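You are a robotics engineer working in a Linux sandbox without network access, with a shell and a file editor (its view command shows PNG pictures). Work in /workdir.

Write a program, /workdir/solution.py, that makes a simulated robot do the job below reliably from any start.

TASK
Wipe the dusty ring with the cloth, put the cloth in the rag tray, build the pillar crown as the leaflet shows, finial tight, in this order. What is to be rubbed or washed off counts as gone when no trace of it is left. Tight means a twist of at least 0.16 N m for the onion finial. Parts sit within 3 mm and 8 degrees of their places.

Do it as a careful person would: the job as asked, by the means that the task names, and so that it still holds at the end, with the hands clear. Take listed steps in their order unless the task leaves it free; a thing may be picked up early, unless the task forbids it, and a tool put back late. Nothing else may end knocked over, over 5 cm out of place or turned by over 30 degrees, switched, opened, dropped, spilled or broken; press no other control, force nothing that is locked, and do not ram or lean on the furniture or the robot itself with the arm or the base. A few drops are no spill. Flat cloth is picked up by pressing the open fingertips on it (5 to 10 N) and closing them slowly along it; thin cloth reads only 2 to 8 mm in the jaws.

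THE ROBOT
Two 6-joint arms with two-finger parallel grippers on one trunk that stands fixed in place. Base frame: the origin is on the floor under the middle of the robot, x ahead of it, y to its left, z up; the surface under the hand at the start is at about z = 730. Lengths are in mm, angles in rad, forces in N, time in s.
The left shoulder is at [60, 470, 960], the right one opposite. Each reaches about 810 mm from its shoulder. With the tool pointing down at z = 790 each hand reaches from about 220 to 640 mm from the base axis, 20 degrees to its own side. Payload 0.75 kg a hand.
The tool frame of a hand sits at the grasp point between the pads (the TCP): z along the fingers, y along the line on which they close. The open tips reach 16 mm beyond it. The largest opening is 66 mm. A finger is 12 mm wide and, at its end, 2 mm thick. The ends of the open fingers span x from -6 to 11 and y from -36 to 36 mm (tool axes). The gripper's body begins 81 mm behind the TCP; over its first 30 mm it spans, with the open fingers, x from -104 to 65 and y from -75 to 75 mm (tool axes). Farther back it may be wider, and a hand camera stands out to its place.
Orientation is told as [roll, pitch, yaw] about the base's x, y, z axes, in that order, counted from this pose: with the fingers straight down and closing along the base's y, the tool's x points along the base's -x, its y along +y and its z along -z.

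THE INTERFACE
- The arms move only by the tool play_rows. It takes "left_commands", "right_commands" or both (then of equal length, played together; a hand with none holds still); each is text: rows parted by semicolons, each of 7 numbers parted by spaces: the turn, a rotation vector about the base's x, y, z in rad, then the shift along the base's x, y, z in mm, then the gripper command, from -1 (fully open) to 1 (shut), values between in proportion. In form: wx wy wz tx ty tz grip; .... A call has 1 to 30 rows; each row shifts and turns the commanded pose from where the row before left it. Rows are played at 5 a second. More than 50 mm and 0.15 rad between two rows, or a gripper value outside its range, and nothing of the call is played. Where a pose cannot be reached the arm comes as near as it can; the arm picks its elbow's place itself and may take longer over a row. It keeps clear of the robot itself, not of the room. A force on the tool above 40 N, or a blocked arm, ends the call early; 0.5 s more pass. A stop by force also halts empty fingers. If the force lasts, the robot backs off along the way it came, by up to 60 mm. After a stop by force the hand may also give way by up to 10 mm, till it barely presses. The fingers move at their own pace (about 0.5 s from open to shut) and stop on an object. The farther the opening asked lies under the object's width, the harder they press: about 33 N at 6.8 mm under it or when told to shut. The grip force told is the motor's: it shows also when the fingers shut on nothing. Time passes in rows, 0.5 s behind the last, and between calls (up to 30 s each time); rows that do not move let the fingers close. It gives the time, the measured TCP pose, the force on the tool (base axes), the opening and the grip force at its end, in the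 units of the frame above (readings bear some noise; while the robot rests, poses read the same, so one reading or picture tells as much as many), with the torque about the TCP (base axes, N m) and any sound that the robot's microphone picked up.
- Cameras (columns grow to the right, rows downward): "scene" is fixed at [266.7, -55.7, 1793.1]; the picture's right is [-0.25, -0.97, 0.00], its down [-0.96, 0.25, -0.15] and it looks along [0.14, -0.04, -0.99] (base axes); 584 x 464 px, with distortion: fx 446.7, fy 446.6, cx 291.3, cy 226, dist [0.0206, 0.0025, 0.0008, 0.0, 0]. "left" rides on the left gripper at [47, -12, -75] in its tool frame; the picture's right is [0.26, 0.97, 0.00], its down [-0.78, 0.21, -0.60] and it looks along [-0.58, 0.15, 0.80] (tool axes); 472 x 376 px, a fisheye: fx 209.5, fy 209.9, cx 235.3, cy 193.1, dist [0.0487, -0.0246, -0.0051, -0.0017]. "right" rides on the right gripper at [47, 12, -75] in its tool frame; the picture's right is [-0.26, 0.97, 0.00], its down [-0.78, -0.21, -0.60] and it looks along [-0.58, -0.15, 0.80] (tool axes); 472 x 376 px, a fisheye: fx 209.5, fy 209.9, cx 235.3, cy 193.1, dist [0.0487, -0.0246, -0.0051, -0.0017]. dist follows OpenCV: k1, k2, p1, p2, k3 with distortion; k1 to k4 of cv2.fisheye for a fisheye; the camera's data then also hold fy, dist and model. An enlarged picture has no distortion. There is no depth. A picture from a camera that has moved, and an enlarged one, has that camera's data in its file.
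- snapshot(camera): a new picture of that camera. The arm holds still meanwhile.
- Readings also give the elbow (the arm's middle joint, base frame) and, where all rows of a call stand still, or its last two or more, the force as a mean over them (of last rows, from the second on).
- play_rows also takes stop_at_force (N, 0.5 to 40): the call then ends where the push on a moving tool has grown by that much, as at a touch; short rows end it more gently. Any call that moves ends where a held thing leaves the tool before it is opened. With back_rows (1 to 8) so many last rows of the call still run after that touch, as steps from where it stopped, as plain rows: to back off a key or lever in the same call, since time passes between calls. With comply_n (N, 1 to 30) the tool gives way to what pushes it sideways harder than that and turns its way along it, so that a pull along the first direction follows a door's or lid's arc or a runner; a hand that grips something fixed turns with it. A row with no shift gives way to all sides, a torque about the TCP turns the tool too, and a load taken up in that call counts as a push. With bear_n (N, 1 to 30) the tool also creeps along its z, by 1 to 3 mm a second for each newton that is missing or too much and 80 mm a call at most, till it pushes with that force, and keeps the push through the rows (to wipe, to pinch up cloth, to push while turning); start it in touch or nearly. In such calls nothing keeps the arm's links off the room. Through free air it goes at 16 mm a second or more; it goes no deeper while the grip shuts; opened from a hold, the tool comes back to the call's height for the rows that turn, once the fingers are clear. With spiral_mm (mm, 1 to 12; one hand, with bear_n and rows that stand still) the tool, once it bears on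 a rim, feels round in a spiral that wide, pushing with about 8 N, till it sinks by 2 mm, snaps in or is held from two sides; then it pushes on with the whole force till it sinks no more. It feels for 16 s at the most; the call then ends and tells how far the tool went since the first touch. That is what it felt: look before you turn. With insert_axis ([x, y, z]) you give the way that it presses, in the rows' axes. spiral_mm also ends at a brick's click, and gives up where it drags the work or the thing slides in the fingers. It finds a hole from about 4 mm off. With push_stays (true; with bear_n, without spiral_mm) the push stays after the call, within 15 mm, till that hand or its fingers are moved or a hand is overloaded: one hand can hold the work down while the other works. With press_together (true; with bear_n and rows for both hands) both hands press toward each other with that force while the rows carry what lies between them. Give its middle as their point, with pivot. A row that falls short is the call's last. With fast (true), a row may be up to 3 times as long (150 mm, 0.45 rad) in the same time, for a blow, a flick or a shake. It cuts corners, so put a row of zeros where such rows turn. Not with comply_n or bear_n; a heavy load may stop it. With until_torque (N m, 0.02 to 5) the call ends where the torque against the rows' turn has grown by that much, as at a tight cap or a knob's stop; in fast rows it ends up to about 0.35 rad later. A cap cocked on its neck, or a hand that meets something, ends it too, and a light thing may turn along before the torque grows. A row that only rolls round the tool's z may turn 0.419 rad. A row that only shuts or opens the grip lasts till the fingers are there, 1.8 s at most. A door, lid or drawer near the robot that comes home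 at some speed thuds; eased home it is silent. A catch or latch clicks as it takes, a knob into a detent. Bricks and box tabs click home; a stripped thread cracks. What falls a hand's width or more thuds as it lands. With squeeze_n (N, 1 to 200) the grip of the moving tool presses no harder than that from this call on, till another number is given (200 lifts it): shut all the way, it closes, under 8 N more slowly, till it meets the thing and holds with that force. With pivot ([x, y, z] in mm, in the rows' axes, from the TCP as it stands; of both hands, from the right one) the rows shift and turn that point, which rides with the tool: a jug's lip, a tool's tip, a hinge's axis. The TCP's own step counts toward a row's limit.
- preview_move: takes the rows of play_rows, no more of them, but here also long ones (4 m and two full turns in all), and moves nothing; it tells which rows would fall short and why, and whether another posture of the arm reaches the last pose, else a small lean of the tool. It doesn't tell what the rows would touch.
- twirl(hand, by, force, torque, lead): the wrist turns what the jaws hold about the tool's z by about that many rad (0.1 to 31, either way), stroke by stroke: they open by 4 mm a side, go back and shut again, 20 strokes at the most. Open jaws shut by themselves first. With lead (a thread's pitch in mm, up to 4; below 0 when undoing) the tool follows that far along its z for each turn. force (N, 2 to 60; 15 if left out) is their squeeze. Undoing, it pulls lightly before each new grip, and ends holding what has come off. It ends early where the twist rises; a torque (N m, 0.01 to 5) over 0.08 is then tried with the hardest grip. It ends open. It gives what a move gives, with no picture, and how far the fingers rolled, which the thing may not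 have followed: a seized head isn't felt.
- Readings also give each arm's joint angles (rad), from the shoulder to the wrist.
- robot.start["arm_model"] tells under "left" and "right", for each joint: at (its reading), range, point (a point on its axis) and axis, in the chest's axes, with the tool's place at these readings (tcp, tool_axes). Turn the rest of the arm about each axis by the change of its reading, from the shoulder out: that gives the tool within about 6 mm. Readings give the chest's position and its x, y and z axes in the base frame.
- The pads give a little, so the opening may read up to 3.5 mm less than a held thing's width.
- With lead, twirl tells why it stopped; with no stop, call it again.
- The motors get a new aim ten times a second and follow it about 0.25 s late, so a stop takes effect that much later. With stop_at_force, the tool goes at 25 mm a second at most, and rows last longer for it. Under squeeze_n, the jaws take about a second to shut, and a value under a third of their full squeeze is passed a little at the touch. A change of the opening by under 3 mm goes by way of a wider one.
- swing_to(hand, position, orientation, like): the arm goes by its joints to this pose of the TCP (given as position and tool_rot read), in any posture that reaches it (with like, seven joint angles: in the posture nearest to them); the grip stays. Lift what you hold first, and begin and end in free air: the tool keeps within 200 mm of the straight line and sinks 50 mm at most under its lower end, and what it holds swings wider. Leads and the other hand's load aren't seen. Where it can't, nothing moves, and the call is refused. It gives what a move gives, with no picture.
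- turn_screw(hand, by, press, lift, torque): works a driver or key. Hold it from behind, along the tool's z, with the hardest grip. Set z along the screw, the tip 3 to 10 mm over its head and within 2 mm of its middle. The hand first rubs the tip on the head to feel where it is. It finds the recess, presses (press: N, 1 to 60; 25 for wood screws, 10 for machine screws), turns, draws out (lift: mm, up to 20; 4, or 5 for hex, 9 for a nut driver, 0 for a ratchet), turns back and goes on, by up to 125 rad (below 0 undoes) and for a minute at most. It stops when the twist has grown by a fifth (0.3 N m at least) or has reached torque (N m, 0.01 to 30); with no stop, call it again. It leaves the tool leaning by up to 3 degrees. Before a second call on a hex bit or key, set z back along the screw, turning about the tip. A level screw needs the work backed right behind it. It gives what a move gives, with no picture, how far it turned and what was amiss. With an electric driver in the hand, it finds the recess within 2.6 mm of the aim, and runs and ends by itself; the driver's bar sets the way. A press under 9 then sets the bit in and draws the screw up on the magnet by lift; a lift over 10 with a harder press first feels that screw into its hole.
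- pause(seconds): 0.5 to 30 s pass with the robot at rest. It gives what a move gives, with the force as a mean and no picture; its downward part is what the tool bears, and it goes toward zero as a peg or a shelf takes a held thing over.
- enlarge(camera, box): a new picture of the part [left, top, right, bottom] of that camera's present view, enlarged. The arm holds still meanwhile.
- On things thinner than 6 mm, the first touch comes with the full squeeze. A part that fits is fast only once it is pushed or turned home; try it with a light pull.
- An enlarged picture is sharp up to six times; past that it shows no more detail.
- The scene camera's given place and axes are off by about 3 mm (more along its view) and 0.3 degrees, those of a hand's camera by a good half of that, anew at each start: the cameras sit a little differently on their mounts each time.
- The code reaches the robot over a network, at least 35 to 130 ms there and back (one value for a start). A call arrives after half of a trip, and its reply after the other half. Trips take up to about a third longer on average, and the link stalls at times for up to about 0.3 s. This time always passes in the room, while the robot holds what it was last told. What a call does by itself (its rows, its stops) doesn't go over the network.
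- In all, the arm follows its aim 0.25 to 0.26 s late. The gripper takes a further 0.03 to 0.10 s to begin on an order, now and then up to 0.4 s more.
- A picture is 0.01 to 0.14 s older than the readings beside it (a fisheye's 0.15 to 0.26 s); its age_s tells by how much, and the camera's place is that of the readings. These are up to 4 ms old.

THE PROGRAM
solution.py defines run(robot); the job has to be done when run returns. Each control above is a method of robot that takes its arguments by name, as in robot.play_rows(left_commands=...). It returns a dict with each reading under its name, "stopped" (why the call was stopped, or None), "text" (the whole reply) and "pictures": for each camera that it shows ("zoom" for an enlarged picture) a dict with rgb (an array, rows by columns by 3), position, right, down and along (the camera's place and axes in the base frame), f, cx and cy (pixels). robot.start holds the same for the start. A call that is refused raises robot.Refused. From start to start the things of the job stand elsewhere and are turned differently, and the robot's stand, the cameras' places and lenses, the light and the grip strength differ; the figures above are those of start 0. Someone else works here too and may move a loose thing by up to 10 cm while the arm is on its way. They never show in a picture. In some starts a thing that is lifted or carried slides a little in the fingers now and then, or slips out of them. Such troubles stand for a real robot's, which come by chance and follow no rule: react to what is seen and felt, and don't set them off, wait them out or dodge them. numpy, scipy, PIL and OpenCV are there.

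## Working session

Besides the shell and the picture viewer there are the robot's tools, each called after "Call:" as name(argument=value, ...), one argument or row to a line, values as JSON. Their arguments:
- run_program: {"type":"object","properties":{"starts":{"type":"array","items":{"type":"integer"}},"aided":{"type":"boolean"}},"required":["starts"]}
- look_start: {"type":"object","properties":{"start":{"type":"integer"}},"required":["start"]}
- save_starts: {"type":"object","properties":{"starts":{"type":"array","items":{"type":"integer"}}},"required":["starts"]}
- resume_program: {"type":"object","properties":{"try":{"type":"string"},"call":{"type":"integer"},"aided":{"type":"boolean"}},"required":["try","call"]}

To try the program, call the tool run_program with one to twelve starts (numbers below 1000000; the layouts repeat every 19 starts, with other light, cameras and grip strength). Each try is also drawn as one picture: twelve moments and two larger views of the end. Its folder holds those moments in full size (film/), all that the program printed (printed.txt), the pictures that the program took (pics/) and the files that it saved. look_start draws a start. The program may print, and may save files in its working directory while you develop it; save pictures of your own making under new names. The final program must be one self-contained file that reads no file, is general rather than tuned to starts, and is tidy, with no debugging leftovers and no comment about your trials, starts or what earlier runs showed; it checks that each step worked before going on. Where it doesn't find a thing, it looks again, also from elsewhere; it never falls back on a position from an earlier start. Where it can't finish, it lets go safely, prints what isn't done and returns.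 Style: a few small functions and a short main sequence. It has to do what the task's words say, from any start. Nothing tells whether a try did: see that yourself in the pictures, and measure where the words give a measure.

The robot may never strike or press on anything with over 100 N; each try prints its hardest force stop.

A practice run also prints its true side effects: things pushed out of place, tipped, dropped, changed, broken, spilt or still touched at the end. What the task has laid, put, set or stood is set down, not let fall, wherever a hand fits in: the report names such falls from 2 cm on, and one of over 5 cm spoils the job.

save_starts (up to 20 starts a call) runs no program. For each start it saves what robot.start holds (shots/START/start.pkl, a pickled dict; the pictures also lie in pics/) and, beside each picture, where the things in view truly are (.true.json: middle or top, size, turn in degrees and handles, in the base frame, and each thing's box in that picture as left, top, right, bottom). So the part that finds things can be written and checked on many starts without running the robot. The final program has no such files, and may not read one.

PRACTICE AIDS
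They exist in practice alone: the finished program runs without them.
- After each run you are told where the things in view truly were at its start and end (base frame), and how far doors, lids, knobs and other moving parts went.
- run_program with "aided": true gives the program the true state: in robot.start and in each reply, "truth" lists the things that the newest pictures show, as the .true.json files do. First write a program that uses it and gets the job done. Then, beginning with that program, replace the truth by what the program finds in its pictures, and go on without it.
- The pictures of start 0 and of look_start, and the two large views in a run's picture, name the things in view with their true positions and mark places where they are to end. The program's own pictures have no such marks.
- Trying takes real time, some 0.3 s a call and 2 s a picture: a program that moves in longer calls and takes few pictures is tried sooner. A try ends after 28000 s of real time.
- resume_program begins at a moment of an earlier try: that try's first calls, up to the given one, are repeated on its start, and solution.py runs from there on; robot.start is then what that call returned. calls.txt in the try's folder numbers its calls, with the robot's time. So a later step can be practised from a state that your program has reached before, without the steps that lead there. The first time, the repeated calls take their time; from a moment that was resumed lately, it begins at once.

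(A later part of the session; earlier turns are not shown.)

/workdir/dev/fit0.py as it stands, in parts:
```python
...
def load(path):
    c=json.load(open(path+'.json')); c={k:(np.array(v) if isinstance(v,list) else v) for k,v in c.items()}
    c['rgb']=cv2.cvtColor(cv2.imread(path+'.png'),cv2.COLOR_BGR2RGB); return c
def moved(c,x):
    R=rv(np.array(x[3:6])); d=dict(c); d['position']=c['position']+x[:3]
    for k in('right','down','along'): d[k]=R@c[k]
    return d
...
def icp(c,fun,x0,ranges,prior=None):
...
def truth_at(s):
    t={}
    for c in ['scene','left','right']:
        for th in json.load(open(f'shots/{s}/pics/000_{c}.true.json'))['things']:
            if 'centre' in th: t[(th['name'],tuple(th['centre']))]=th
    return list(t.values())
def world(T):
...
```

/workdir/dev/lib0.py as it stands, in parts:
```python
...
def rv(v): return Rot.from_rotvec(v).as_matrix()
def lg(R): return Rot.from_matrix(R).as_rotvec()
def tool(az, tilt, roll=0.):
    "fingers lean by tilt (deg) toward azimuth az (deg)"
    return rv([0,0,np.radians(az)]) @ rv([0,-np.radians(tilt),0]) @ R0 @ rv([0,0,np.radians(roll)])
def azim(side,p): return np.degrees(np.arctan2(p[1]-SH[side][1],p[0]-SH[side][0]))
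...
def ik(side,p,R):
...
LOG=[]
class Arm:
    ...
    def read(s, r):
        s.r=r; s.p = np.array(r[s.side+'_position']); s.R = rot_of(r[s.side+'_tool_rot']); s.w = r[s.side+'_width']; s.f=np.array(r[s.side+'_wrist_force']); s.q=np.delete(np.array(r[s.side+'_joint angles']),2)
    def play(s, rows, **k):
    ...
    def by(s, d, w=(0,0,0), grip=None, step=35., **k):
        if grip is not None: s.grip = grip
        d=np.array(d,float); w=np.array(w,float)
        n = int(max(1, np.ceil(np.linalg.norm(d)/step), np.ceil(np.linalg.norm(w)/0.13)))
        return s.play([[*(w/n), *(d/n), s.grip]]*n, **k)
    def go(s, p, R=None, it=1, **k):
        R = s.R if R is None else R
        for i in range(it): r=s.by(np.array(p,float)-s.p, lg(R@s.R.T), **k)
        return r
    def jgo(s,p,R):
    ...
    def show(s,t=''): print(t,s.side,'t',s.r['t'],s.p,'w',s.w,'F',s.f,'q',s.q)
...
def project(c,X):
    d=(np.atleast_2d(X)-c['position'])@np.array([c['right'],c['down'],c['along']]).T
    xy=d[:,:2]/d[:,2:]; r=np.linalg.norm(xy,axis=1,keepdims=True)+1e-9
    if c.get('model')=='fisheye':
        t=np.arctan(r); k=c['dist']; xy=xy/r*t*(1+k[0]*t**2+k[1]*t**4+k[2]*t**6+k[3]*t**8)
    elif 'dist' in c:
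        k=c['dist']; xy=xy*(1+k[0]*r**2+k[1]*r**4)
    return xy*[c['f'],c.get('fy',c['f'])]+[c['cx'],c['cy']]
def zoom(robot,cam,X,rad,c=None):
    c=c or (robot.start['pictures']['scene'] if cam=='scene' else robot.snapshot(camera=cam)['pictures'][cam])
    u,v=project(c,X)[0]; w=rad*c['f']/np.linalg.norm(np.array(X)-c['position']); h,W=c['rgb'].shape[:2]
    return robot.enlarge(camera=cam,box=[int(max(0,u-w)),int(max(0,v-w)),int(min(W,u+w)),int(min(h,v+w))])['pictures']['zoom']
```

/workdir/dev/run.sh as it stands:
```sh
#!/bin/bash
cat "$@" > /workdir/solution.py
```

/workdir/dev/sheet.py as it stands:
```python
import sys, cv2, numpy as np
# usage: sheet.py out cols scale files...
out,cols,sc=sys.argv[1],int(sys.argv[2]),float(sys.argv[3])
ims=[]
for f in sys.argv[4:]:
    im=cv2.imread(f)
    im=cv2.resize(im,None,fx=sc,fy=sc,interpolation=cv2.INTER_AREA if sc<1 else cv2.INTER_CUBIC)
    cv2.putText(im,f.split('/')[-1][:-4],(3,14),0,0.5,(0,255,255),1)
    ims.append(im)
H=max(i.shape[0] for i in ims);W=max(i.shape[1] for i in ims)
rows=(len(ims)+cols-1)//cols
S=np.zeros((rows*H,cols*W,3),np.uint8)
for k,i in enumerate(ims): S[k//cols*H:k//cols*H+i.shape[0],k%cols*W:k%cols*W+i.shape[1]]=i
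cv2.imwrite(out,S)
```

Call:
resume_program(
  try="runs/009_start11",
  call=23,
  aided=true,
)

```text
start 11: the program ran to its end; ended at 63 s after 8 calls; force stops 0; side effects: crown rag is still touched; picture: runs/010_start11/film.png
truly, at the start (base frame, mm): cloth middle [552.0, -411.0, 741.0]; dusty ring middle [384.0, -21.0, 754.0], turned -133.0 degrees; rag tray top [376.0, -164.0, 746.0], turned -91.0 degrees; pillar plate middle [558.0, -24.0, 816.0], turned -148.0 degrees; brass band middle [337.0, 74.0, 750.0], turned -104.0 degrees; ribbed globe middle [576.0, 222.0, 764.0], turned -166.0 degrees; brass band middle [449.0, 279.0, 750.0], turned 101.0 degrees; bright ring middle [453.0, 111.0, 754.0], turned -78.0 degrees; onion finial middle [621.0, -220.0, 775.0], turned 100.0 degrees; rag tray middle [376.0, -164.0, 754.0], turned -91.0 degrees; green job board middle [460.0, 25.0, 736.0], turned -91.0 degrees
truly, at the end (base frame, mm): cloth middle [391.0, -172.0, 868.0]; dusty ring middle [378.0, -34.0, 754.0], turned 98.0 degrees; rag tray top [376.0, -164.0, 746.0], turned -91.0 degrees; pillar plate middle [558.0, -24.0, 816.0], turned -148.0 degrees; brass band middle [337.0, 74.0, 750.0], turned -104.0 degrees; ribbed globe middle [576.0, 222.0, 764.0], turned -166.0 degrees; brass band middle [449.0, 279.0, 750.0], turned 101.0 degrees; bright ring middle [453.0, 111.0, 754.0], turned -78.0 degrees; onion finial middle [621.0, -220.0, 775.0], turned 100.0 degrees; rag tray middle [376.0, -164.0, 754.0], turned -91.0 degrees; green job board middle [460.0, 25.0, 736.0], turned -91.0 degrees
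rub right t 47.1 [390.2 -30.6 771.7] w 2.1 F [-13.2 -18.5   8. ] q [ 0.94  0.95  1.01 -0.03  1.21 -0.07]
rub right t 53.7 [390.2 -30.  771.4] w 2.0 F [-13.2 -18.3   8.6] q [ 0.94  0.95  1.   -0.03  1.22 -0.07]
rub right t 60.2 [390.3 -30.6 771.4] w 2.1 F [-13.3 -19.6  11.2] q [ 0.94  0.96  1.   -0.03  1.22 -0.07]
```

```bash
cd /workdir; d=$(ls -d runs/* | tail -1); python3 dev/sheet.py /tmp/s.png 3 1 runs/009_start11/pics/035_zoom.png $(ls $d/pics/*zoom.png | tail -2)
```

```text
(no output)
```

View /tmp/s.png

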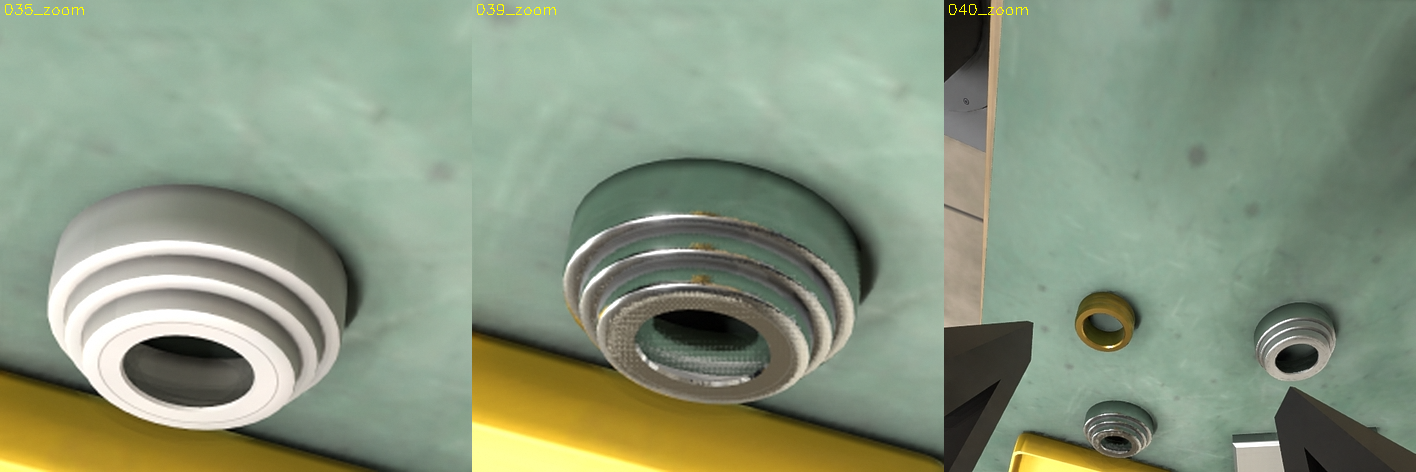

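```bash
cd /workdir; cat runs/010_start11/calls.txt | tail -9 | tr '\n' ';'; cat > dev/e4.py <<'E'
def run(robot):
    L=Arm(robot,'left'); A=Arm(robot,'right'); ring=np.array([379,-34,754.])
    for i in range(6): A.play([[0,0,s*.4,0,0,0,1] for s in [1]*3+[-1]*6+[1]*6+[-1]*6+[1]*6+[-1]*3],bear_n=4); A.show('rub')
    A.by([0,0,150]); A.by([0,-150,0])
    zoom(robot,'left',ring,45)
    zoom(robot,'scene',ring,45)
    A.by([0,0,-100]); A.show()
    A.by([0,0,-10],grip=-1); A.by([0,0,150]); 
    robot.snapshot(camera='right')
    print(robot.pause(seconds=10)['t'])
E
dev/run.sh dev/lib0.py dev/fit1.py dev/e4.py
```

```text
23 40.5 s play_rows;24 47.1 s play_rows;25 53.7 s play_rows;26 60.2 s play_rows;27 61.8 s play_rows;28 63.3 s play_rows;29 63.4 s snapshot;30 63.4 s enlarge;31 63.5 s enlarge;
```

Call:
resume_program(
  try="runs/009_start11",
  call=23,
  aided=true,
)

```text
start 11: the program crashed; ended at 83 s after 10 calls; force stops 0; side effects: crown rag is still touched; picture: runs/011_start11/film.png
truly, at the start (base frame, mm): cloth middle [552.0, -411.0, 741.0]; dusty ring middle [384.0, -21.0, 754.0], turned -133.0 degrees; rag tray top [376.0, -164.0, 746.0], turned -91.0 degrees; pillar plate middle [558.0, -24.0, 816.0], turned -148.0 degrees; brass band middle [337.0, 74.0, 750.0], turned -104.0 degrees; ribbed globe middle [576.0, 222.0, 764.0], turned -166.0 degrees; brass band middle [449.0, 279.0, 750.0], turned 101.0 degrees; bright ring middle [453.0, 111.0, 754.0], turned -78.0 degrees; onion finial middle [621.0, -220.0, 775.0], turned 100.0 degrees; rag tray middle [376.0, -164.0, 754.0], turned -91.0 degrees; green job board middle [460.0, 25.0, 736.0], turned -91.0 degrees
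truly, at the end (base frame, mm): cloth middle [391.0, -170.0, 871.0]; dusty ring middle [378.0, -34.0, 754.0], turned 67.0 degrees; rag tray top [376.0, -164.0, 746.0], turned -91.0 degrees; pillar plate middle [558.0, -24.0, 816.0], turned -148.0 degrees; brass band middle [337.0, 74.0, 750.0], turned -104.0 degrees; ribbed globe middle [576.0, 222.0, 764.0], turned -166.0 degrees; brass band middle [449.0, 279.0, 750.0], turned 101.0 degrees; bright ring middle [453.0, 111.0, 754.0], turned -78.0 degrees; onion finial middle [621.0, -220.0, 775.0], turned 100.0 degrees; rag tray middle [376.0, -164.0, 754.0], turned -91.0 degrees; green job board middle [460.0, 25.0, 736.0], turned -91.0 degrees
rub right t 47.0 [390.2 -29.8 772. ] w 2.1 F [-14.7 -18.    8.5] q [ 0.94  0.96  1.   -0.03  1.22 -0.07]
rub right t 53.6 [390.  -29.5 771.5] w 2.1 F [-12.8 -15.7   8.6] q [ 0.94  0.96  1.   -0.03  1.22 -0.07]
rub right t 60.1 [390.7 -30.6 771.5] w 2.1 F [-14.  -18.2   8. ] q [ 0.94  0.95  1.01 -0.03  1.22 -0.07]
rub right t 66.7 [390.8 -30.6 771.4] w 2.1 F [ -9.5 -15.2   9.4] q [ 0.94  0.95  1.01 -0.03  1.21 -0.07]
rub right t 73.2 [390.5 -30.8 771.5] w 2.1 F [-12.9 -17.8   8.3] q [ 0.94  0.95  1.   -0.03  1.22 -0.07]
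rub right t 79.8 [390.8 -30.7 771.7] w 1.7 F [-11.8 -16.8  10. ] q [ 0.94  0.95  1.01 -0.03  1.22 -0.08]
Traceback (most recent call last):
  File "solution.py", line 138, in run
    zoom(robot,'scene',ring,45)
    ~~~~^^^^^^^^^^^^^^^^^^^^^^^
  File "solution.py", line 77, in zoom
    c=c or (robot.start['pictures']['scene'] if cam=='scene' else robot.snapshot(camera=cam)['pictures'][cam])
            ~~~~~~~~~~~~~~~~~~~~~~~^^^^^^^^^
KeyError: 'scene'
```

```bash
cd /workdir; d=$(ls -d runs/* | tail -1); ls -l --time-style=full-iso $d/pics/*.png | tail -5;  python3 dev/sheet.py /tmp/s.png 2 1.2 runs/010_start11/pics/039_zoom.png $(ls $d/pics/*.png | tail -3)
```

```text
-rw-r--r-- 1 agent agent 239373 1970-01-01 00:00:00.000000000 +0000 runs/011_start11/pics/045_left.png
-rw-r--r-- 1 agent agent 261921 1970-01-01 00:00:00.000000000 +0000 runs/011_start11/pics/046_zoom.png
```

View /tmp/s.png

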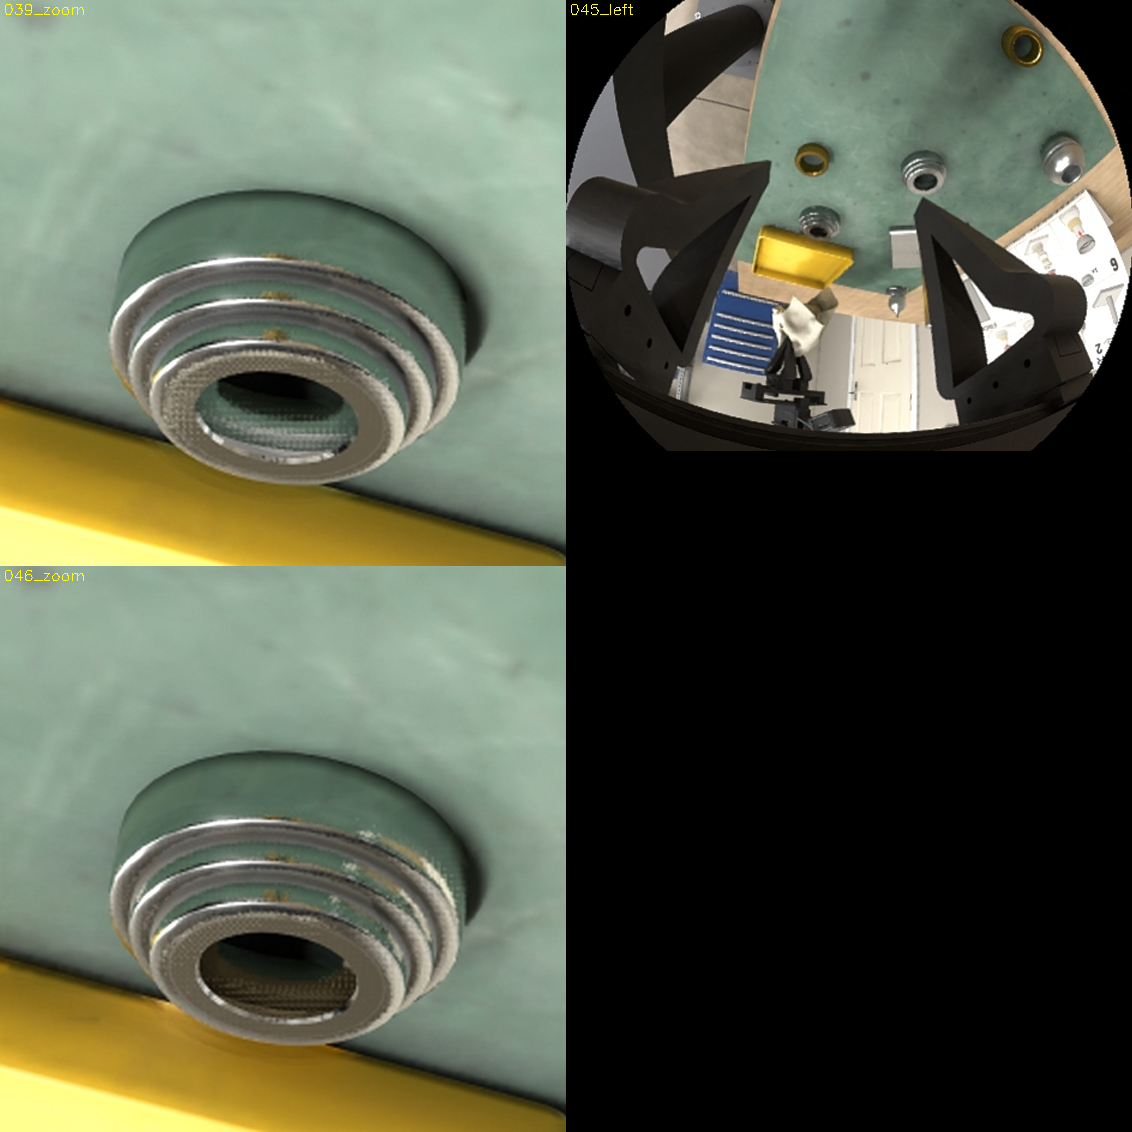

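```bash
cd /workdir
cat > dev/e5.py <<'E'
def run(robot):
    L=Arm(robot,'left'); A=Arm(robot,'right')
    L.go([L.p[0],L.p[1],1020]); A.go([A.p[0],A.p[1],1020])
    L.jgo([306,642,1020],tool(35,0)); A.jgo([253,-700,1020],tool(-50,0))
    r=robot.snapshot(camera='scene'); c=r['pictures']['scene']
    T=[t for t in r['truth'] if 'centre' in t]
    pickle.dump(T,open('truth.pkl','wb'))
    b=np.array([t for t in T if t['name']=='green job board'][0]['centre'])
    for y in(-155,155):
        u=project(c,[b+[i*215,y+j*185,30] for i in(-1,1) for j in(-1,1)])
        lo,hi=u.min(0),u.max(0)
        robot.enlarge(camera='scene',box=[int(max(0,lo[0])),int(max(0,lo[1])),int(min(584,hi[0])),int(min(464,hi[1]))])
E
dev/run.sh dev/lib0.py dev/e5.py
```

```text
(no output)
```

Call:
run_program(
  starts=[21,22,24,25,26,34],
  aided=true,
)

```text
start 21: the program crashed; ended at 11 s after 5 calls; force stops 0; side effects: none; picture: runs/012_start21/film.png
truly, at the start (base frame, mm): cloth middle [502.0, -261.0, 741.0]; dusty ring middle [395.0, 283.0, 754.0], turned 12.0 degrees; rag tray top [333.0, -30.0, 746.0], turned -90.0 degrees; pillar plate middle [525.0, 112.0, 816.0], turned 100.0 degrees; brass band middle [383.0, 99.0, 750.0], turned 84.0 degrees; ribbed globe middle [345.0, 380.0, 764.0], turned 90.0 degrees; brass band middle [484.0, 214.0, 750.0], turned -87.0 degrees; bright ring middle [448.0, 449.0, 751.0], turned 141.0 degrees; onion finial middle [481.0, -30.0, 775.0], turned 111.0 degrees; rag tray middle [333.0, -30.0, 754.0], turned -90.0 degrees; green job board middle [413.0, 160.0, 736.0], turned -90.0 degrees
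truly, at the end (base frame, mm): cloth middle [502.0, -261.0, 741.0]; dusty ring middle [395.0, 283.0, 754.0], turned 12.0 degrees; rag tray top [333.0, -30.0, 746.0], turned -90.0 degrees; pillar plate middle [525.0, 112.0, 816.0], turned 100.0 degrees; brass band middle [383.0, 99.0, 750.0], turned 84.0 degrees; ribbed globe middle [345.0, 380.0, 764.0], turned 90.0 degrees; brass band middle [484.0, 214.0, 750.0], turned -87.0 degrees; bright ring middle [448.0, 449.0, 751.0], turned 141.0 degrees; onion finial middle [481.0, -30.0, 775.0], turned 111.0 degrees
Traceback (most recent call last):
  File "solution.py", line 87, in run
    b=np.array([t for t in T if t['name']=='green job board'][0]['centre'])
               ~~~~~~~~~~~~~~~~~~~~~~~~~~~~~~~~~~~~~~~~~~~~~~^^^
IndexError: list index out of range

start 22: the program crashed; ended at 7 s after 5 calls; force stops 0; side effects: none; picture: runs/012_start22/film.png
truly, at the start (base frame, mm): cloth middle [552.0, -411.0, 741.0]; dusty ring middle [417.0, -51.0, 754.0], turned -76.0 degrees; rag tray top [383.0, -180.0, 746.0], turned -90.0 degrees; pillar plate middle [598.0, -131.0, 816.0], turned 94.0 degrees; brass band middle [313.0, 121.0, 750.0], turned 9.0 degrees; ribbed globe middle [578.0, 172.0, 764.0], turned -170.0 degrees; brass band middle [446.0, 130.0, 750.0], turned 90.0 degrees; bright ring middle [625.0, 90.0, 754.0], turned 78.0 degrees; onion finial middle [532.0, -245.0, 775.0], turned -16.0 degrees; rag tray middle [383.0, -180.0, 754.0], turned -90.0 degrees; green job board middle [463.0, 10.0, 736.0], turned -90.0 degrees
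truly, at the end (base frame, mm): cloth middle [552.0, -411.0, 741.0]; dusty ring middle [417.0, -51.0, 754.0], turned -76.0 degrees; rag tray top [383.0, -180.0, 746.0], turned -90.0 degrees; pillar plate middle [598.0, -131.0, 816.0], turned 94.0 degrees; brass band middle [313.0, 121.0, 750.0], turned 9.0 degrees; ribbed globe middle [578.0, 172.0, 764.0], turned -170.0 degrees; brass band middle [446.0, 130.0, 750.0], turned 90.0 degrees; bright ring middle [625.0, 90.0, 754.0], turned 78.0 degrees; onion finial middle [532.0, -245.0, 775.0], turned -16.0 degrees
Traceback (most recent call last):
  File "solution.py", line 87, in run
    b=np.array([t for t in T if t['name']=='green job board'][0]['centre'])
               ~~~~~~~~~~~~~~~~~~~~~~~~~~~~~~~~~~~~~~~~~~~~~~^^^
IndexError: list index out of range

start 24: the program crashed; ended at 10 s after 5 calls; force stops 0; side effects: none; picture: runs/012_start24/film.png
truly, at the start (base frame, mm): cloth middle [552.0, -311.0, 741.0]; dusty ring middle [558.0, 65.0, 754.0], turned -15.0 degrees; rag tray top [451.0, -90.0, 746.0], turned -81.0 degrees; pillar plate middle [574.0, 216.0, 816.0], turned -95.0 degrees; brass band middle [303.0, 80.0, 750.0], turned -56.0 degrees; ribbed globe middle [404.0, 175.0, 764.0], turned -178.0 degrees; brass band middle [545.0, 338.0, 750.0], turned 72.0 degrees; bright ring middle [332.0, 272.0, 754.0], turned 61.0 degrees; onion finial middle [608.0, -54.0, 775.0], turned -97.0 degrees; rag tray middle [451.0, -90.0, 754.0], turned -81.0 degrees; green job board middle [457.0, 84.0, 736.0], turned -90.0 degrees
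truly, at the end (base frame, mm): cloth middle [552.0, -311.0, 741.0]; dusty ring middle [558.0, 65.0, 754.0], turned -15.0 degrees; rag tray top [451.0, -90.0, 746.0], turned -81.0 degrees; pillar plate middle [574.0, 216.0, 816.0], turned -95.0 degrees; brass band middle [303.0, 80.0, 750.0], turned -56.0 degrees; ribbed globe middle [404.0, 175.0, 764.0], turned -178.0 degrees; brass band middle [545.0, 338.0, 750.0], turned 72.0 degrees; bright ring middle [332.0, 272.0, 754.0], turned 61.0 degrees; onion finial middle [608.0, -54.0, 775.0], turned -97.0 degrees
Traceback (most recent call last):
  File "solution.py", line 87, in run
    b=np.array([t for t in T if t['name']=='green job board'][0]['centre'])
               ~~~~~~~~~~~~~~~~~~~~~~~~~~~~~~~~~~~~~~~~~~~~~~^^^
IndexError: list index out of range

start 25: the program crashed; ended at 10 s after 5 calls; force stops 0; side effects: none; picture: runs/012_start25/film.png
truly, at the start (base frame, mm): cloth middle [552.0, -311.0, 741.0]; dusty ring middle [462.0, 187.0, 754.0], turned -167.0 degrees; rag tray top [376.0, -89.0, 746.0], turned -90.0 degrees; pillar plate middle [570.0, 53.0, 816.0], turned -36.0 degrees; brass band middle [323.0, 294.0, 750.0], turned -84.0 degrees; ribbed globe middle [611.0, 271.0, 764.0], turned 51.0 degrees; brass band middle [559.0, 191.0, 750.0], turned -160.0 degrees; bright ring middle [371.0, 48.0, 754.0], turned 78.0 degrees; onion finial middle [588.0, -121.0, 775.0], turned -70.0 degrees; green job board middle [457.0, 101.0, 736.0], turned -90.0 degrees; rag tray middle [376.0, -89.0, 754.0], turned -90.0 degrees
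truly, at the end (base frame, mm): cloth middle [552.0, -311.0, 741.0]; dusty ring middle [462.0, 187.0, 754.0], turned -167.0 degrees; rag tray top [376.0, -89.0, 746.0], turned -90.0 degrees; pillar plate middle [570.0, 53.0, 816.0], turned -36.0 degrees; brass band middle [323.0, 294.0, 750.0], turned -84.0 degrees; ribbed globe middle [611.0, 271.0, 764.0], turned 51.0 degrees; brass band middle [559.0, 191.0, 750.0], turned -160.0 degrees; bright ring middle [371.0, 48.0, 754.0], turned 78.0 degrees; onion finial middle [588.0, -121.0, 775.0], turned -70.0 degrees
Traceback (most recent call last):
  File "solution.py", line 87, in run
    b=np.array([t for t in T if t['name']=='green job board'][0]['centre'])
               ~~~~~~~~~~~~~~~~~~~~~~~~~~~~~~~~~~~~~~~~~~~~~~^^^
IndexError: list index out of range

start 26: the program crashed; ended at 10 s after 5 calls; force stops 0; side effects: none; picture: runs/012_start26/film.png
truly, at the start (base frame, mm): cloth middle [552.0, -411.0, 741.0]; dusty ring middle [436.0, 12.0, 754.0], turned 29.0 degrees; rag tray top [383.0, -180.0, 746.0], turned -90.0 degrees; pillar plate middle [554.0, -110.0, 816.0], turned -98.0 degrees; brass band middle [348.0, 161.0, 750.0], turned 152.0 degrees; ribbed globe middle [611.0, 95.0, 764.0], turned -55.0 degrees; brass band middle [457.0, 119.0, 750.0], turned 143.0 degrees; bright ring middle [546.0, 224.0, 754.0], turned -122.0 degrees; onion finial middle [349.0, -46.0, 775.0], turned 5.0 degrees; rag tray middle [383.0, -180.0, 754.0], turned -90.0 degrees; green job board middle [463.0, 10.0, 736.0], turned -90.0 degrees
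truly, at the end (base frame, mm): cloth middle [552.0, -411.0, 741.0]; dusty ring middle [436.0, 12.0, 754.0], turned 29.0 degrees; rag tray top [383.0, -180.0, 746.0], turned -90.0 degrees; pillar plate middle [554.0, -110.0, 816.0], turned -98.0 degrees; brass band middle [348.0, 161.0, 750.0], turned 152.0 degrees; ribbed globe middle [611.0, 95.0, 764.0], turned -55.0 degrees; brass band middle [457.0, 119.0, 750.0], turned 143.0 degrees; bright ring middle [546.0, 224.0, 754.0], turned -122.0 degrees; onion finial middle [349.0, -46.0, 775.0], turned 5.0 degrees
Traceback (most recent call last):
  File "solution.py", line 87, in run
    b=np.array([t for t in T if t['name']=='green job board'][0]['centre'])
               ~~~~~~~~~~~~~~~~~~~~~~~~~~~~~~~~~~~~~~~~~~~~~~^^^
IndexError: list index out of range

start 34: the program crashed; ended at 11 s after 5 calls; force stops 0; side effects: none; picture: runs/012_start34/film.png
truly, at the start (base frame, mm): cloth middle [552.0, -311.0, 741.0]; dusty ring middle [392.0, 95.0, 754.0], turned 81.0 degrees; rag tray top [383.0, -80.0, 746.0], turned -90.0 degrees; pillar plate middle [580.0, 73.0, 816.0], turned -154.0 degrees; brass band middle [300.0, 145.0, 750.0], turned 117.0 degrees; ribbed globe middle [576.0, 292.0, 764.0], turned -103.0 degrees; brass band middle [477.0, 200.0, 750.0], turned -23.0 degrees; bright ring middle [339.0, 273.0, 754.0], turned 116.0 degrees; onion finial middle [597.0, -187.0, 771.0], turned -48.0 degrees; rag tray middle [383.0, -80.0, 754.0], turned -90.0 degrees; green job board middle [463.0, 110.0, 736.0], turned -90.0 degrees
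truly, at the end (base frame, mm): cloth middle [552.0, -311.0, 741.0]; dusty ring middle [392.0, 95.0, 754.0], turned 81.0 degrees; rag tray top [383.0, -80.0, 746.0], turned -90.0 degrees; pillar plate middle [580.0, 73.0, 816.0], turned -154.0 degrees; brass band middle [300.0, 145.0, 750.0], turned 117.0 degrees; ribbed globe middle [576.0, 292.0, 764.0], turned -103.0 degrees; brass band middle [477.0, 200.0, 750.0], turned -23.0 degrees; bright ring middle [339.0, 273.0, 754.0], turned 116.0 degrees; onion finial middle [597.0, -187.0, 771.0], turned -48.0 degrees
Traceback (most recent call last):
  File "solution.py", line 87, in run
    b=np.array([t for t in T if t['name']=='green job board'][0]['centre'])
               ~~~~~~~~~~~~~~~~~~~~~~~~~~~~~~~~~~~~~~~~~~~~~~^^^
IndexError: list index out of range
```

```bash
cd /workdir; ls runs/*start34; python3 dev/sheet.py /tmp/s.png 3 0.9 $(ls runs/*start2[1256]/pics/*zoom.png runs/*start34/pics/*zoom.png | head -9)
```

```text
calls.txt
film
film.png
pics
printed.txt
solution.py
truth.pklls: cannot access 'runs/*start2[1256]/pics/*zoom.png': No such file or directory
ls: cannot access 'runs/*start34/pics/*zoom.png': No such file or directory
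Traceback (most recent call last):
  File "/workdir/dev/sheet.py", line 10, in <module>
    H=max(i.shape[0] for i in ims);W=max(i.shape[1] for i in ims)
ValueError: max() iterable argument is empty
```

```bash
cd /workdir
cat > dev/e6.py <<'E'
def run(robot):
    L=Arm(robot,'left'); A=Arm(robot,'right'); rng=np.random.default_rng(1)
    pl=np.array([473,144,0.])
    A.go([253,-600,1020],tool(-30,0))
    R=tool(azim('left',pl),0); p0=pl+[20,-15,930]
    L.go(p0,R)
    try:
        for s in [20,20,20,20,10,10,10,10,5,5,5,5,2,2,2,2,20,10,5,2]:
            d=rng.normal(size=3); d*=s/np.linalg.norm(d)
            if L.cp[2]+d[2]<925: d[2]*=-1
            L.by(d,rng.normal(size=3)*s*.002)
        for d in [(20,0,0),(-20,0,0),(0,20,0),(0,-20,0),(0,0,20)]:
            L.by(p0-L.cp+d,lg(R@L.cR.T)); L.by(-np.array(d)); L.by([0,0,0]); robot.snapshot(camera='left')
        L.go(pl+[0,0,930],R,it=2)
        L.go(pl+[-3,-2,850],R,it=2); L.show()
        L.by([0,0,0],grip=1); L.by([0,0,0]); L.show('shut')
        L.by([0,0,50],step=10); L.show('lift'); print(robot.pause(seconds=1)['left_wrist_force'])
        robot.snapshot(camera='left')
        L.by([-70,60,0],step=10); L.show('carry')
        L.by([0,0,-52],step=10); L.show('down')
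        L.by([0,0,0],grip=-1); L.by([0,0,120])
        robot.snapshot(camera='scene')
    finally:
        pickle.dump(LOG,open('log.pkl','wb'))
E
dev/run.sh dev/lib0.py dev/e6.py
```

```text
(no output)
```

Call:
run_program(
  starts=[14],
)

```text
start 14: the program ran to its end; ended at 50 s after 56 calls; force stops 1, the hardest at 40 N; side effects: none; picture: runs/013_start14/film.png
truly, at the start (base frame, mm): cloth middle [502.0, -261.0, 741.0]; dusty ring middle [470.0, 262.0, 754.0], turned 160.0 degrees; rag tray top [333.0, -30.0, 746.0], turned -90.0 degrees; pillar plate middle [473.0, 144.0, 816.0], turned 83.0 degrees; brass band middle [333.0, 110.0, 750.0], turned -20.0 degrees; ribbed globe middle [447.0, 425.0, 764.0], turned 32.0 degrees; brass band middle [342.0, 305.0, 750.0], turned -70.0 degrees; bright ring middle [549.0, 397.0, 754.0], turned 154.0 degrees; onion finial middle [592.0, 229.0, 775.0], turned -90.0 degrees; rag tray middle [333.0, -30.0, 754.0], turned -90.0 degrees; green job board middle [413.0, 160.0, 736.0], turned -90.0 degrees
truly, at the end (base frame, mm): cloth middle [502.0, -261.0, 741.0]; dusty ring middle [470.0, 262.0, 754.0], turned 160.0 degrees; rag tray top [333.0, -30.0, 746.0], turned -90.0 degrees; pillar plate middle [459.0, 151.0, 816.0], turned 80.0 degrees; brass band middle [333.0, 110.0, 750.0], turned -20.0 degrees; ribbed globe middle [447.0, 425.0, 764.0], turned 32.0 degrees; brass band middle [342.0, 305.0, 750.0], turned -71.0 degrees; bright ring middle [549.0, 397.0, 754.0], turned 154.0 degrees; onion finial middle [592.0, 229.0, 775.0], turned -90.0 degrees; green job board middle [413.0, 160.0, 736.0], turned -90.0 degrees; rag tray middle [333.0, -30.0, 754.0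], turned -90.0 degrees; leaflet middle [779.0, 143.0, 863.0], turned -90.0 degrees
 left t 38.8 [467.7 143.1 845.8] w 66.1 F [-15.4  13.3  -0.5] q [ 0.68  0.71  1.21 -0.    1.22  0.01]
shut left t 41.0 [469.2 144.1 844.6] w 24.1 F [-4.1  3.7  4.3] q [ 0.68  0.72  1.2  -0.01  1.23  0.01]
lift left t 42.5 [463.5 147.6 862.6] w 24.2 F [-12.    9.  -18.7] q [ 0.68  0.72  1.14 -0.    1.35  0.01]
[-8.0, 7.1, -17.9]
  NOTE ['stops so far: 1, the hardest at 40 N', 'stopped in row 4 (left hand): the force on the tool passed its limit at 40 N (the readings are from after the stop); the commanded pose is now the measured one']
  STOP stopped in row 4 (left hand): the force on the tool passed its limit at 40 N (the readings are from after the stop); the commanded pose is now the measured one
carry left t 45.4 [448.  158.6 845. ] w 23.8 F [-20.4  16.5  -3.1] q [0.68 0.7  1.23 0.   1.32 0.01]
  NOTE ['stops so far: 1, the hardest at 40 N']
down left t 47.2 [459.  150.  835.3] w 23.0 F [-6.7  5.4 32.8] q [ 0.68  0.71  1.25 -0.    1.22  0.02]
  NOTE ['stops so far: 1, the hardest at 40 N']
  NOTE ['stops so far: 1, the hardest at 40 N']
```

```bash
cd /workdir; cat > /tmp/a.py <<'E'
exec(open('dev/fit0.py').read())
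import glob
d=sorted(glob.glob('runs/*'))[-1]
LOG=pickle.load(open(d+'/log.pkl','rb')); pq=pc=None
for side,cp,cR,k,r in LOG[:36]:
    if side!='left': continue
    qc=ik(side,cp,cR); q=np.delete(r['left_joint angles'],2)
    if pq is not None: print('dcmd',np.round((qc-pc)*1e3).astype(int),'dq',np.round((q-pq)*1e3).astype(int),'lag',np.round((qc-q)*1e3).astype(int),r['left_wrist_force'])
    pq,pc=q,qc
P,T=world(truth_at(14))
for f in sorted(glob.glob(d+'/pics/*left.png'))[1:6]:
    c=load(f[:-4]); x,e,fr=icp(c,lambda x:(moved(c,x),P,T),np.zeros(6),[12,10,8,6,4,3,2,2,2],prior=np.array([.02,.02,.02,2,2,2]))
    dR=rv(x[3:]); tcp=np.array([493,129,930]); print(c['position'],x[:3],np.degrees(x[3:]),'tcp err',c['position']+x[:3]+dR@(tcp-c['position'])-tcp,e)
E
python3 /tmp/a.py
```

```text
dcmd [-56 -28  29  63  -2 -40] dq [-47   1  -1  58   7 -39] lag [  0  -7 -23   0  21   3] [1.6, -2.3, -0.9]
dcmd [ -4 -84 122  -9 -32  16] dq [ -5 -59 113   0 -21  14] lag [  1 -32 -14  -8  11   6] [22.0, -15.8, 1.5]
dcmd [ 31 -32  92 -18 -46  19] dq [ 26 -32  82 -16 -35  18] lag [  6 -32  -4 -11   0   7] [21.8, -15.9, 1.1]
dcmd [ 16 -20  37  42  15  52] dq [ 17 -22  44  32   0  50] lag [  5 -30 -10  -1  15   8] [20.2, -13.1, -1.8]
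dcmd [ 15 -13  26  10 -15  17] dq [ 16 -14  28  10  -9  23] lag [  3 -30 -13   0   9   2] [20.6, -15.7, 0.4]
dcmd [   5   71 -119  -23   82   28] dq [  3  24 -96 -16  70  21] lag [  6  18 -36  -7  20   9] [-17.8, 14.6, -3.9]
dcmd [ 24   1  -7 -16 -13  11] dq [ 25   4 -11 -15  -5  16] lag [  5  15 -32  -9  13   4] [-13.3, 11.1, -0.6]
dcmd [ 16  30 -49  -1  21   7] dq [ 17  21 -35  -4   5   7] lag [  4  23 -46  -5  29   4] [-18.3, 16.0, -3.7]
dcmd [-13  -3   0  10   4 -18] dq [ -7   5  -7   7   9 -14] lag [ -2  16 -39  -3  23  -1] [-16.1, 13.6, -3.5]
dcmd [  4  10 -28  -8   8   2] dq [ -1   9 -29  -2  12   2] lag [  3  16 -37  -8  19  -1] [-19.0, 16.6, -4.6]
dcmd [ -6  -7  29   9 -27 -12] dq [  0   1  19   2 -23 -13] lag [ -2   9 -27  -1  16   0] [9.4, -8.3, 4.8]
dcmd [-6  8  1  5  3 -9] dq [-6  0  7  5 -3 -5] lag [ -2  17 -34  -1  21  -4] [-12.2, 9.1, -2.1]
dcmd [ 1 -8 13 -4 -3 -5] dq [ 0  0  9  0 -2 -7] lag [ -1   9 -30  -5  20  -2] [2.8, -4.2, 1.8]
dcmd [ 4 -3 -2 -5  0 -1] dq [ 0  0 -2 -5  2 -2] lag [  3   7 -30  -5  18   0] [-4.8, 5.4, -2.0]
dcmd [-4  3 -3  1  1 -2] dq [ 0  0  0  0  0 -1] lag [ -1  10 -32  -4  18  -1] [-16.4, 12.5, -4.4]
dcmd [ -4   8 -14   3   9 -13] dq [ -3   0 -11   0   7  -9] lag [ -2  18 -35  -1  20  -5] [-19.6, 15.1, -4.8]
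dcmd [ 11 -27 -20 -24  33  48] dq [  5   2 -22 -17  33  37] lag [  4 -10 -33  -8  20   6] [-7.3, 7.2, -7.7]
dcmd [  1 -27  18 -19   1 -29] dq [  2 -12   3 -18   5 -18] lag [  3 -25 -19  -9  17  -4] [19.1, -15.3, 0.3]
dcmd [ -4  18 -25  -2   7   4] dq [ 0  0 -9 -2  9 -2] lag [ -2  -8 -35  -9  15   2] [-9.0, 5.2, -7.2]
dcmd [  1  -2   9  -4 -10   4] dq [ 0  0 -1 -1 -2  0] lag [  0  -9 -25 -12   7   6] [6.7, -5.0, 1.0]
dcmd [ -54  206 -301  -11   54 -102] dq [ -54  166 -259  -14   30  -97] lag [ -1  31 -67  -9  31   1] [-15.7, 10.6, -1.4]
dcmd [  22 -103  192    0  -89   22] dq [ 17 -56 164   0 -79  14] lag [  4 -16 -39  -9  21   9] [24.1, -18.7, 1.2]
dcmd [0 0 0 0 0 0] dq [ 0 -5 11  0 -3  1] lag [  4 -11 -50  -9  24   8] [25.2, -18.5, 2.4]
dcmd [ 23 -79 144   0 -65  23] dq [ 23 -70 126   0 -58  21] lag [  4 -20 -32  -9  17  10] [21.8, -17.1, -0.2]
dcmd [ -23   79 -144    0   65  -23] dq [ -18   26 -107    0   44  -12] lag [ -1  33 -69  -9  38  -1] [-19.0, 15.2, -4.7]
dcmd [0 0 0 0 0 0] dq [ 0  2 -5  0  1 -2] lag [ -1  31 -64  -9  37   1] [-21.5, 15.4, -5.9]
dcmd [-29 -63 115   0 -52 -29] dq [-26  -7  75   0 -29 -26] lag [ -4 -25 -24  -9  14  -2] [22.9, -17.0, 0.9]
dcmd [  29   63 -115    0   52   29] dq [ 23  12 -82   0  33  19] lag [  2  26 -57  -9  33   8] [-19.7, 15.8, -5.3]
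dcmd [0 0 0 0 0 0] dq [ 0  2 -4  0  2  0] lag [  2  24 -53  -9  31   8] [-19.8, 16.1, -5.4]
dcmd [  28   79 -146    0   68   28] dq [  28   77 -146    0   68   28] lag [  2  26 -53  -9  30   8] [-21.5, 18.5, -5.9]
dcmd [-28 -79 146   0 -68 -28] dq [-23 -27 115   0 -51 -19] lag [ -3 -26 -22  -9  14  -1] [24.2, -19.6, 1.6]
dcmd [0 0 0 0 0 0] dq [ 0 -1  3  0 -2  0] lag [ -3 -25 -25  -9  16  -1] [19.7, -16.5, 0.5]
dcmd [  0   2 -71   0  68   0] dq [ -2  -6 -41   0  54  -2] lag [ -1 -17 -55  -9  30   1] [-1.1, 0.1, -8.3]
dcmd [  0  -2  71   0 -68   0] dq [ -1   0  38   0 -50  -1] lag [  0 -19 -22  -9  12   2] [21.7, -16.9, 2.5]
[445.3 151.3 985.6] [4.66 2.75 4.49] [-1.63  1.36  1.33] tcp err [3.85 2.26 4.01] 0.2680612345118185
[ 441.8  150.6 1002.4] [5.26 2.67 5.08] [-1.65  1.48  1.22] tcp err [3.85 1.66 4.4 ] 0.2762541954599794
[ 444.1  151.3 1001.7] [5.35 2.51 5.17] [-1.57  1.49  1.28] tcp err [3.98 1.62 4.54] 0.2725187370200242
[445.1 146.9 985.3] [5.06 1.78 4.32] [-1.45  1.38  1.38] tcp err [4.16 1.51 3.64] 0.258947492512919
[446.1 148.3 988.9] [5.09 2.25 4.25] [-1.57  1.4   1.32] tcp err [4.1  1.7  3.65] 0.27470568714405164
```

```bash
cd /workdir
cat > dev/e6.py <<'E'
def run(robot):
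    L=Arm(robot,'left'); A=Arm(robot,'right')
    pl=np.array([568,40,0.]); az=azim('left',pl); u=np.array([np.cos(np.radians(az)),np.sin(np.radians(az)),0]); v=np.cross([0,0,1],u)
    A.go([253,-600,1020],tool(-30,0))
    R=tool(az-30,60); a=R[:,2]*[1,1,0]; a/=np.linalg.norm(a)
    L.jgo(pl-a*70+[0,0,930],R); L.show()
    L.go(pl-a*60+[0,0,800],R,it=2); L.show(); robot.snapshot(camera='left')
    L.go(pl+[0,0,795],R,it=2); L.show(); robot.snapshot(camera='left')
    L.by([0,0,0],grip=1); L.by([0,0,0]); L.show('shut')
    for i in range(3): L.by(v*12,step=4); L.show('tang')
    for i in range(3): L.by(-v*12,step=4); L.show('tang')
    for i in range(8): L.by(-u*15,step=4); L.show('rad')
    robot.snapshot(camera='left')
    L.by([0,0,0],grip=-1); L.by(-a*50); L.by([0,0,150])
    for i in range(2): L.by(-u*15,step=4); L.show('free')
    robot.snapshot(camera='scene')
E
dev/run.sh dev/lib0.py dev/e6.py
```

```text
(no output)
```

Call:
run_program(
  starts=[0],
  aided=true,
)

```text
start 0: the program ran to its end; ended at 39 s after 31 calls; force stops 0; side effects: none; picture: runs/014_start0/film.png
truly, at the start (base frame, mm): cloth middle [552.0, -411.0, 741.0]; dusty ring middle [403.0, 56.0, 754.0], turned -9.0 degrees; rag tray top [383.0, -180.0, 746.0], turned -90.0 degrees; pillar plate middle [568.0, 40.0, 816.0], turned -23.0 degrees; brass band middle [362.0, -63.0, 750.0], turned -113.0 degrees; ribbed globe middle [467.0, 287.0, 764.0], turned -10.0 degrees; brass band middle [330.0, 9.0, 750.0], turned 115.0 degrees; bright ring middle [565.0, 178.0, 754.0], turned 52.0 degrees; onion finial middle [582.0, -251.0, 775.0], turned 90.0 degrees; rag tray middle [383.0, -180.0, 754.0], turned -90.0 degrees; green job board middle [463.0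, 10.0, 736.0], turned -90.0 degrees
truly, at the end (base frame, mm): cloth middle [552.0, -411.0, 741.0]; dusty ring middle [403.0, 56.0, 754.0], turned -9.0 degrees; rag tray top [383.0, -180.0, 746.0], turned -90.0 degrees; pillar plate middle [594.0, 19.0, 816.0], turned -21.0 degrees; brass band middle [362.0, -63.0, 750.0], turned -113.0 degrees; ribbed globe middle [467.0, 287.0, 764.0], turned -10.0 degrees; brass band middle [330.0, 9.0, 750.0], turned 115.0 degrees; bright ring middle [565.0, 178.0, 754.0], turned 52.0 degrees; onion finial middle [582.0, -251.0, 775.0], turned 90.0 degrees; green job board middle [463.0, 10.0, 736.0], turned -90.0 degrees; leaflet middle [816.0, 2.0, 863.0], turned -100.0 degrees; rag tray middle [383.0, -180.0, 754.0], turned -90.0 degrees
 left t 8.1 [542.5 103.7 935.9] w 66.0 F [ 1.7 -0.3  5.8] q [ 0.44  0.57  1.51  1.34  0.71 -1.74]
 left t 10.2 [547.7  96.3 799.3] w 66.0 F [-11.5   7.8   6.3] q [ 0.46  0.86  1.5   1.72  0.65 -2.21]
 left t 12.1 [566.   35.9 793.4] w 66.0 F [-14.4   9.8   7.1] q [ 0.54  0.99  1.22  1.57  0.58 -1.96]
shut left t 14.1 [564.5  34.  791.7] w 0.1 F [-4.1  3.1  3.4] q [ 0.55  1.    1.22  1.56  0.57 -1.96]
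tang left t 15.3 [572.8  43.9 792.9] w 0.1 F [-14.8   7.2   6.1] q [ 0.53  1.    1.21  1.54  0.58 -1.95]
tang left t 16.5 [581.7  53.  793.9] w 0.1 F [-16.9   7.1   7.4] q [ 0.5   1.    1.19  1.51  0.6  -1.93]
tang left t 17.6 [589.   61.9 793.4] w 0.1 F [-16.9   7.6   7.9] q [ 0.48  1.01  1.17  1.49  0.62 -1.91]
tang left t 18.8 [584.2  53.9 793.2] w 0.1 F [ 3.6 -2.4  1.4] q [ 0.5   1.01  1.17  1.5   0.61 -1.92]
tang left t 20.0 [574.6  45.2 788.3] w 0.1 F [ 7.9 -4.6 -0.6] q [ 0.52  1.02  1.19  1.52  0.6  -1.93]
tang left t 21.2 [566.5  36.2 784.4] w 0.1 F [ 9.3 -3.7 -3.1] q [ 0.54  1.02  1.2   1.54  0.58 -1.94]
rad left t 22.6 [550.7  47.  770.1] w 0.1 F [ 16.  -11.3 -10.9] q [ 0.54  0.99  1.29  1.62  0.58 -2.03]
rad left t 23.9 [539.7  56.3 771.3] w 0.1 F [ 13.8 -10.6 -11.7] q [ 0.54  0.95  1.39  1.69  0.58 -2.12]
rad left t 25.3 [528.   65.5 771.6] w 0.1 F [ 14.  -10.2 -11.3] q [ 0.53  0.92  1.47  1.75  0.59 -2.2 ]
rad left t 26.7 [514.8  74.3 772.6] w 0.1 F [ 12.9  -8.5 -11.5] q [ 0.53  0.88  1.55  1.82  0.61 -2.28]
rad left t 28.1 [504.3  84.4 773.7] w 0.1 F [ 11.5  -9.4 -10.6] q [ 0.52  0.84  1.63  1.87  0.62 -2.35]
rad left t 29.4 [493.1  93.1 775.1] w 0.1 F [ 12.3  -7.8 -11.6] q [ 0.52  0.81  1.7   1.91  0.64 -2.41]
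rad left t 30.8 [482.2 103.7 776.7] w 0.1 F [ 11.1  -7.4 -11. ] q [ 0.51  0.78  1.77  1.95  0.66 -2.47]
rad left t 32.2 [470.2 113.4 778.2] w 0.1 F [ 10.6  -7.  -11.8] q [ 0.5   0.75  1.84  1.99  0.68 -2.52]
free left t 37.4 [447.3 165.8 933.5] w 65.9 F [12.5 -7.1 -5. ] q [ 0.41  0.26  2.02  1.54  0.69 -2.04]
free left t 38.8 [436.4 175.8 935. ] w 65.9 F [12.1 -6.9 -5.9] q [ 0.39  0.22  2.08  1.55  0.7  -2.07]
```

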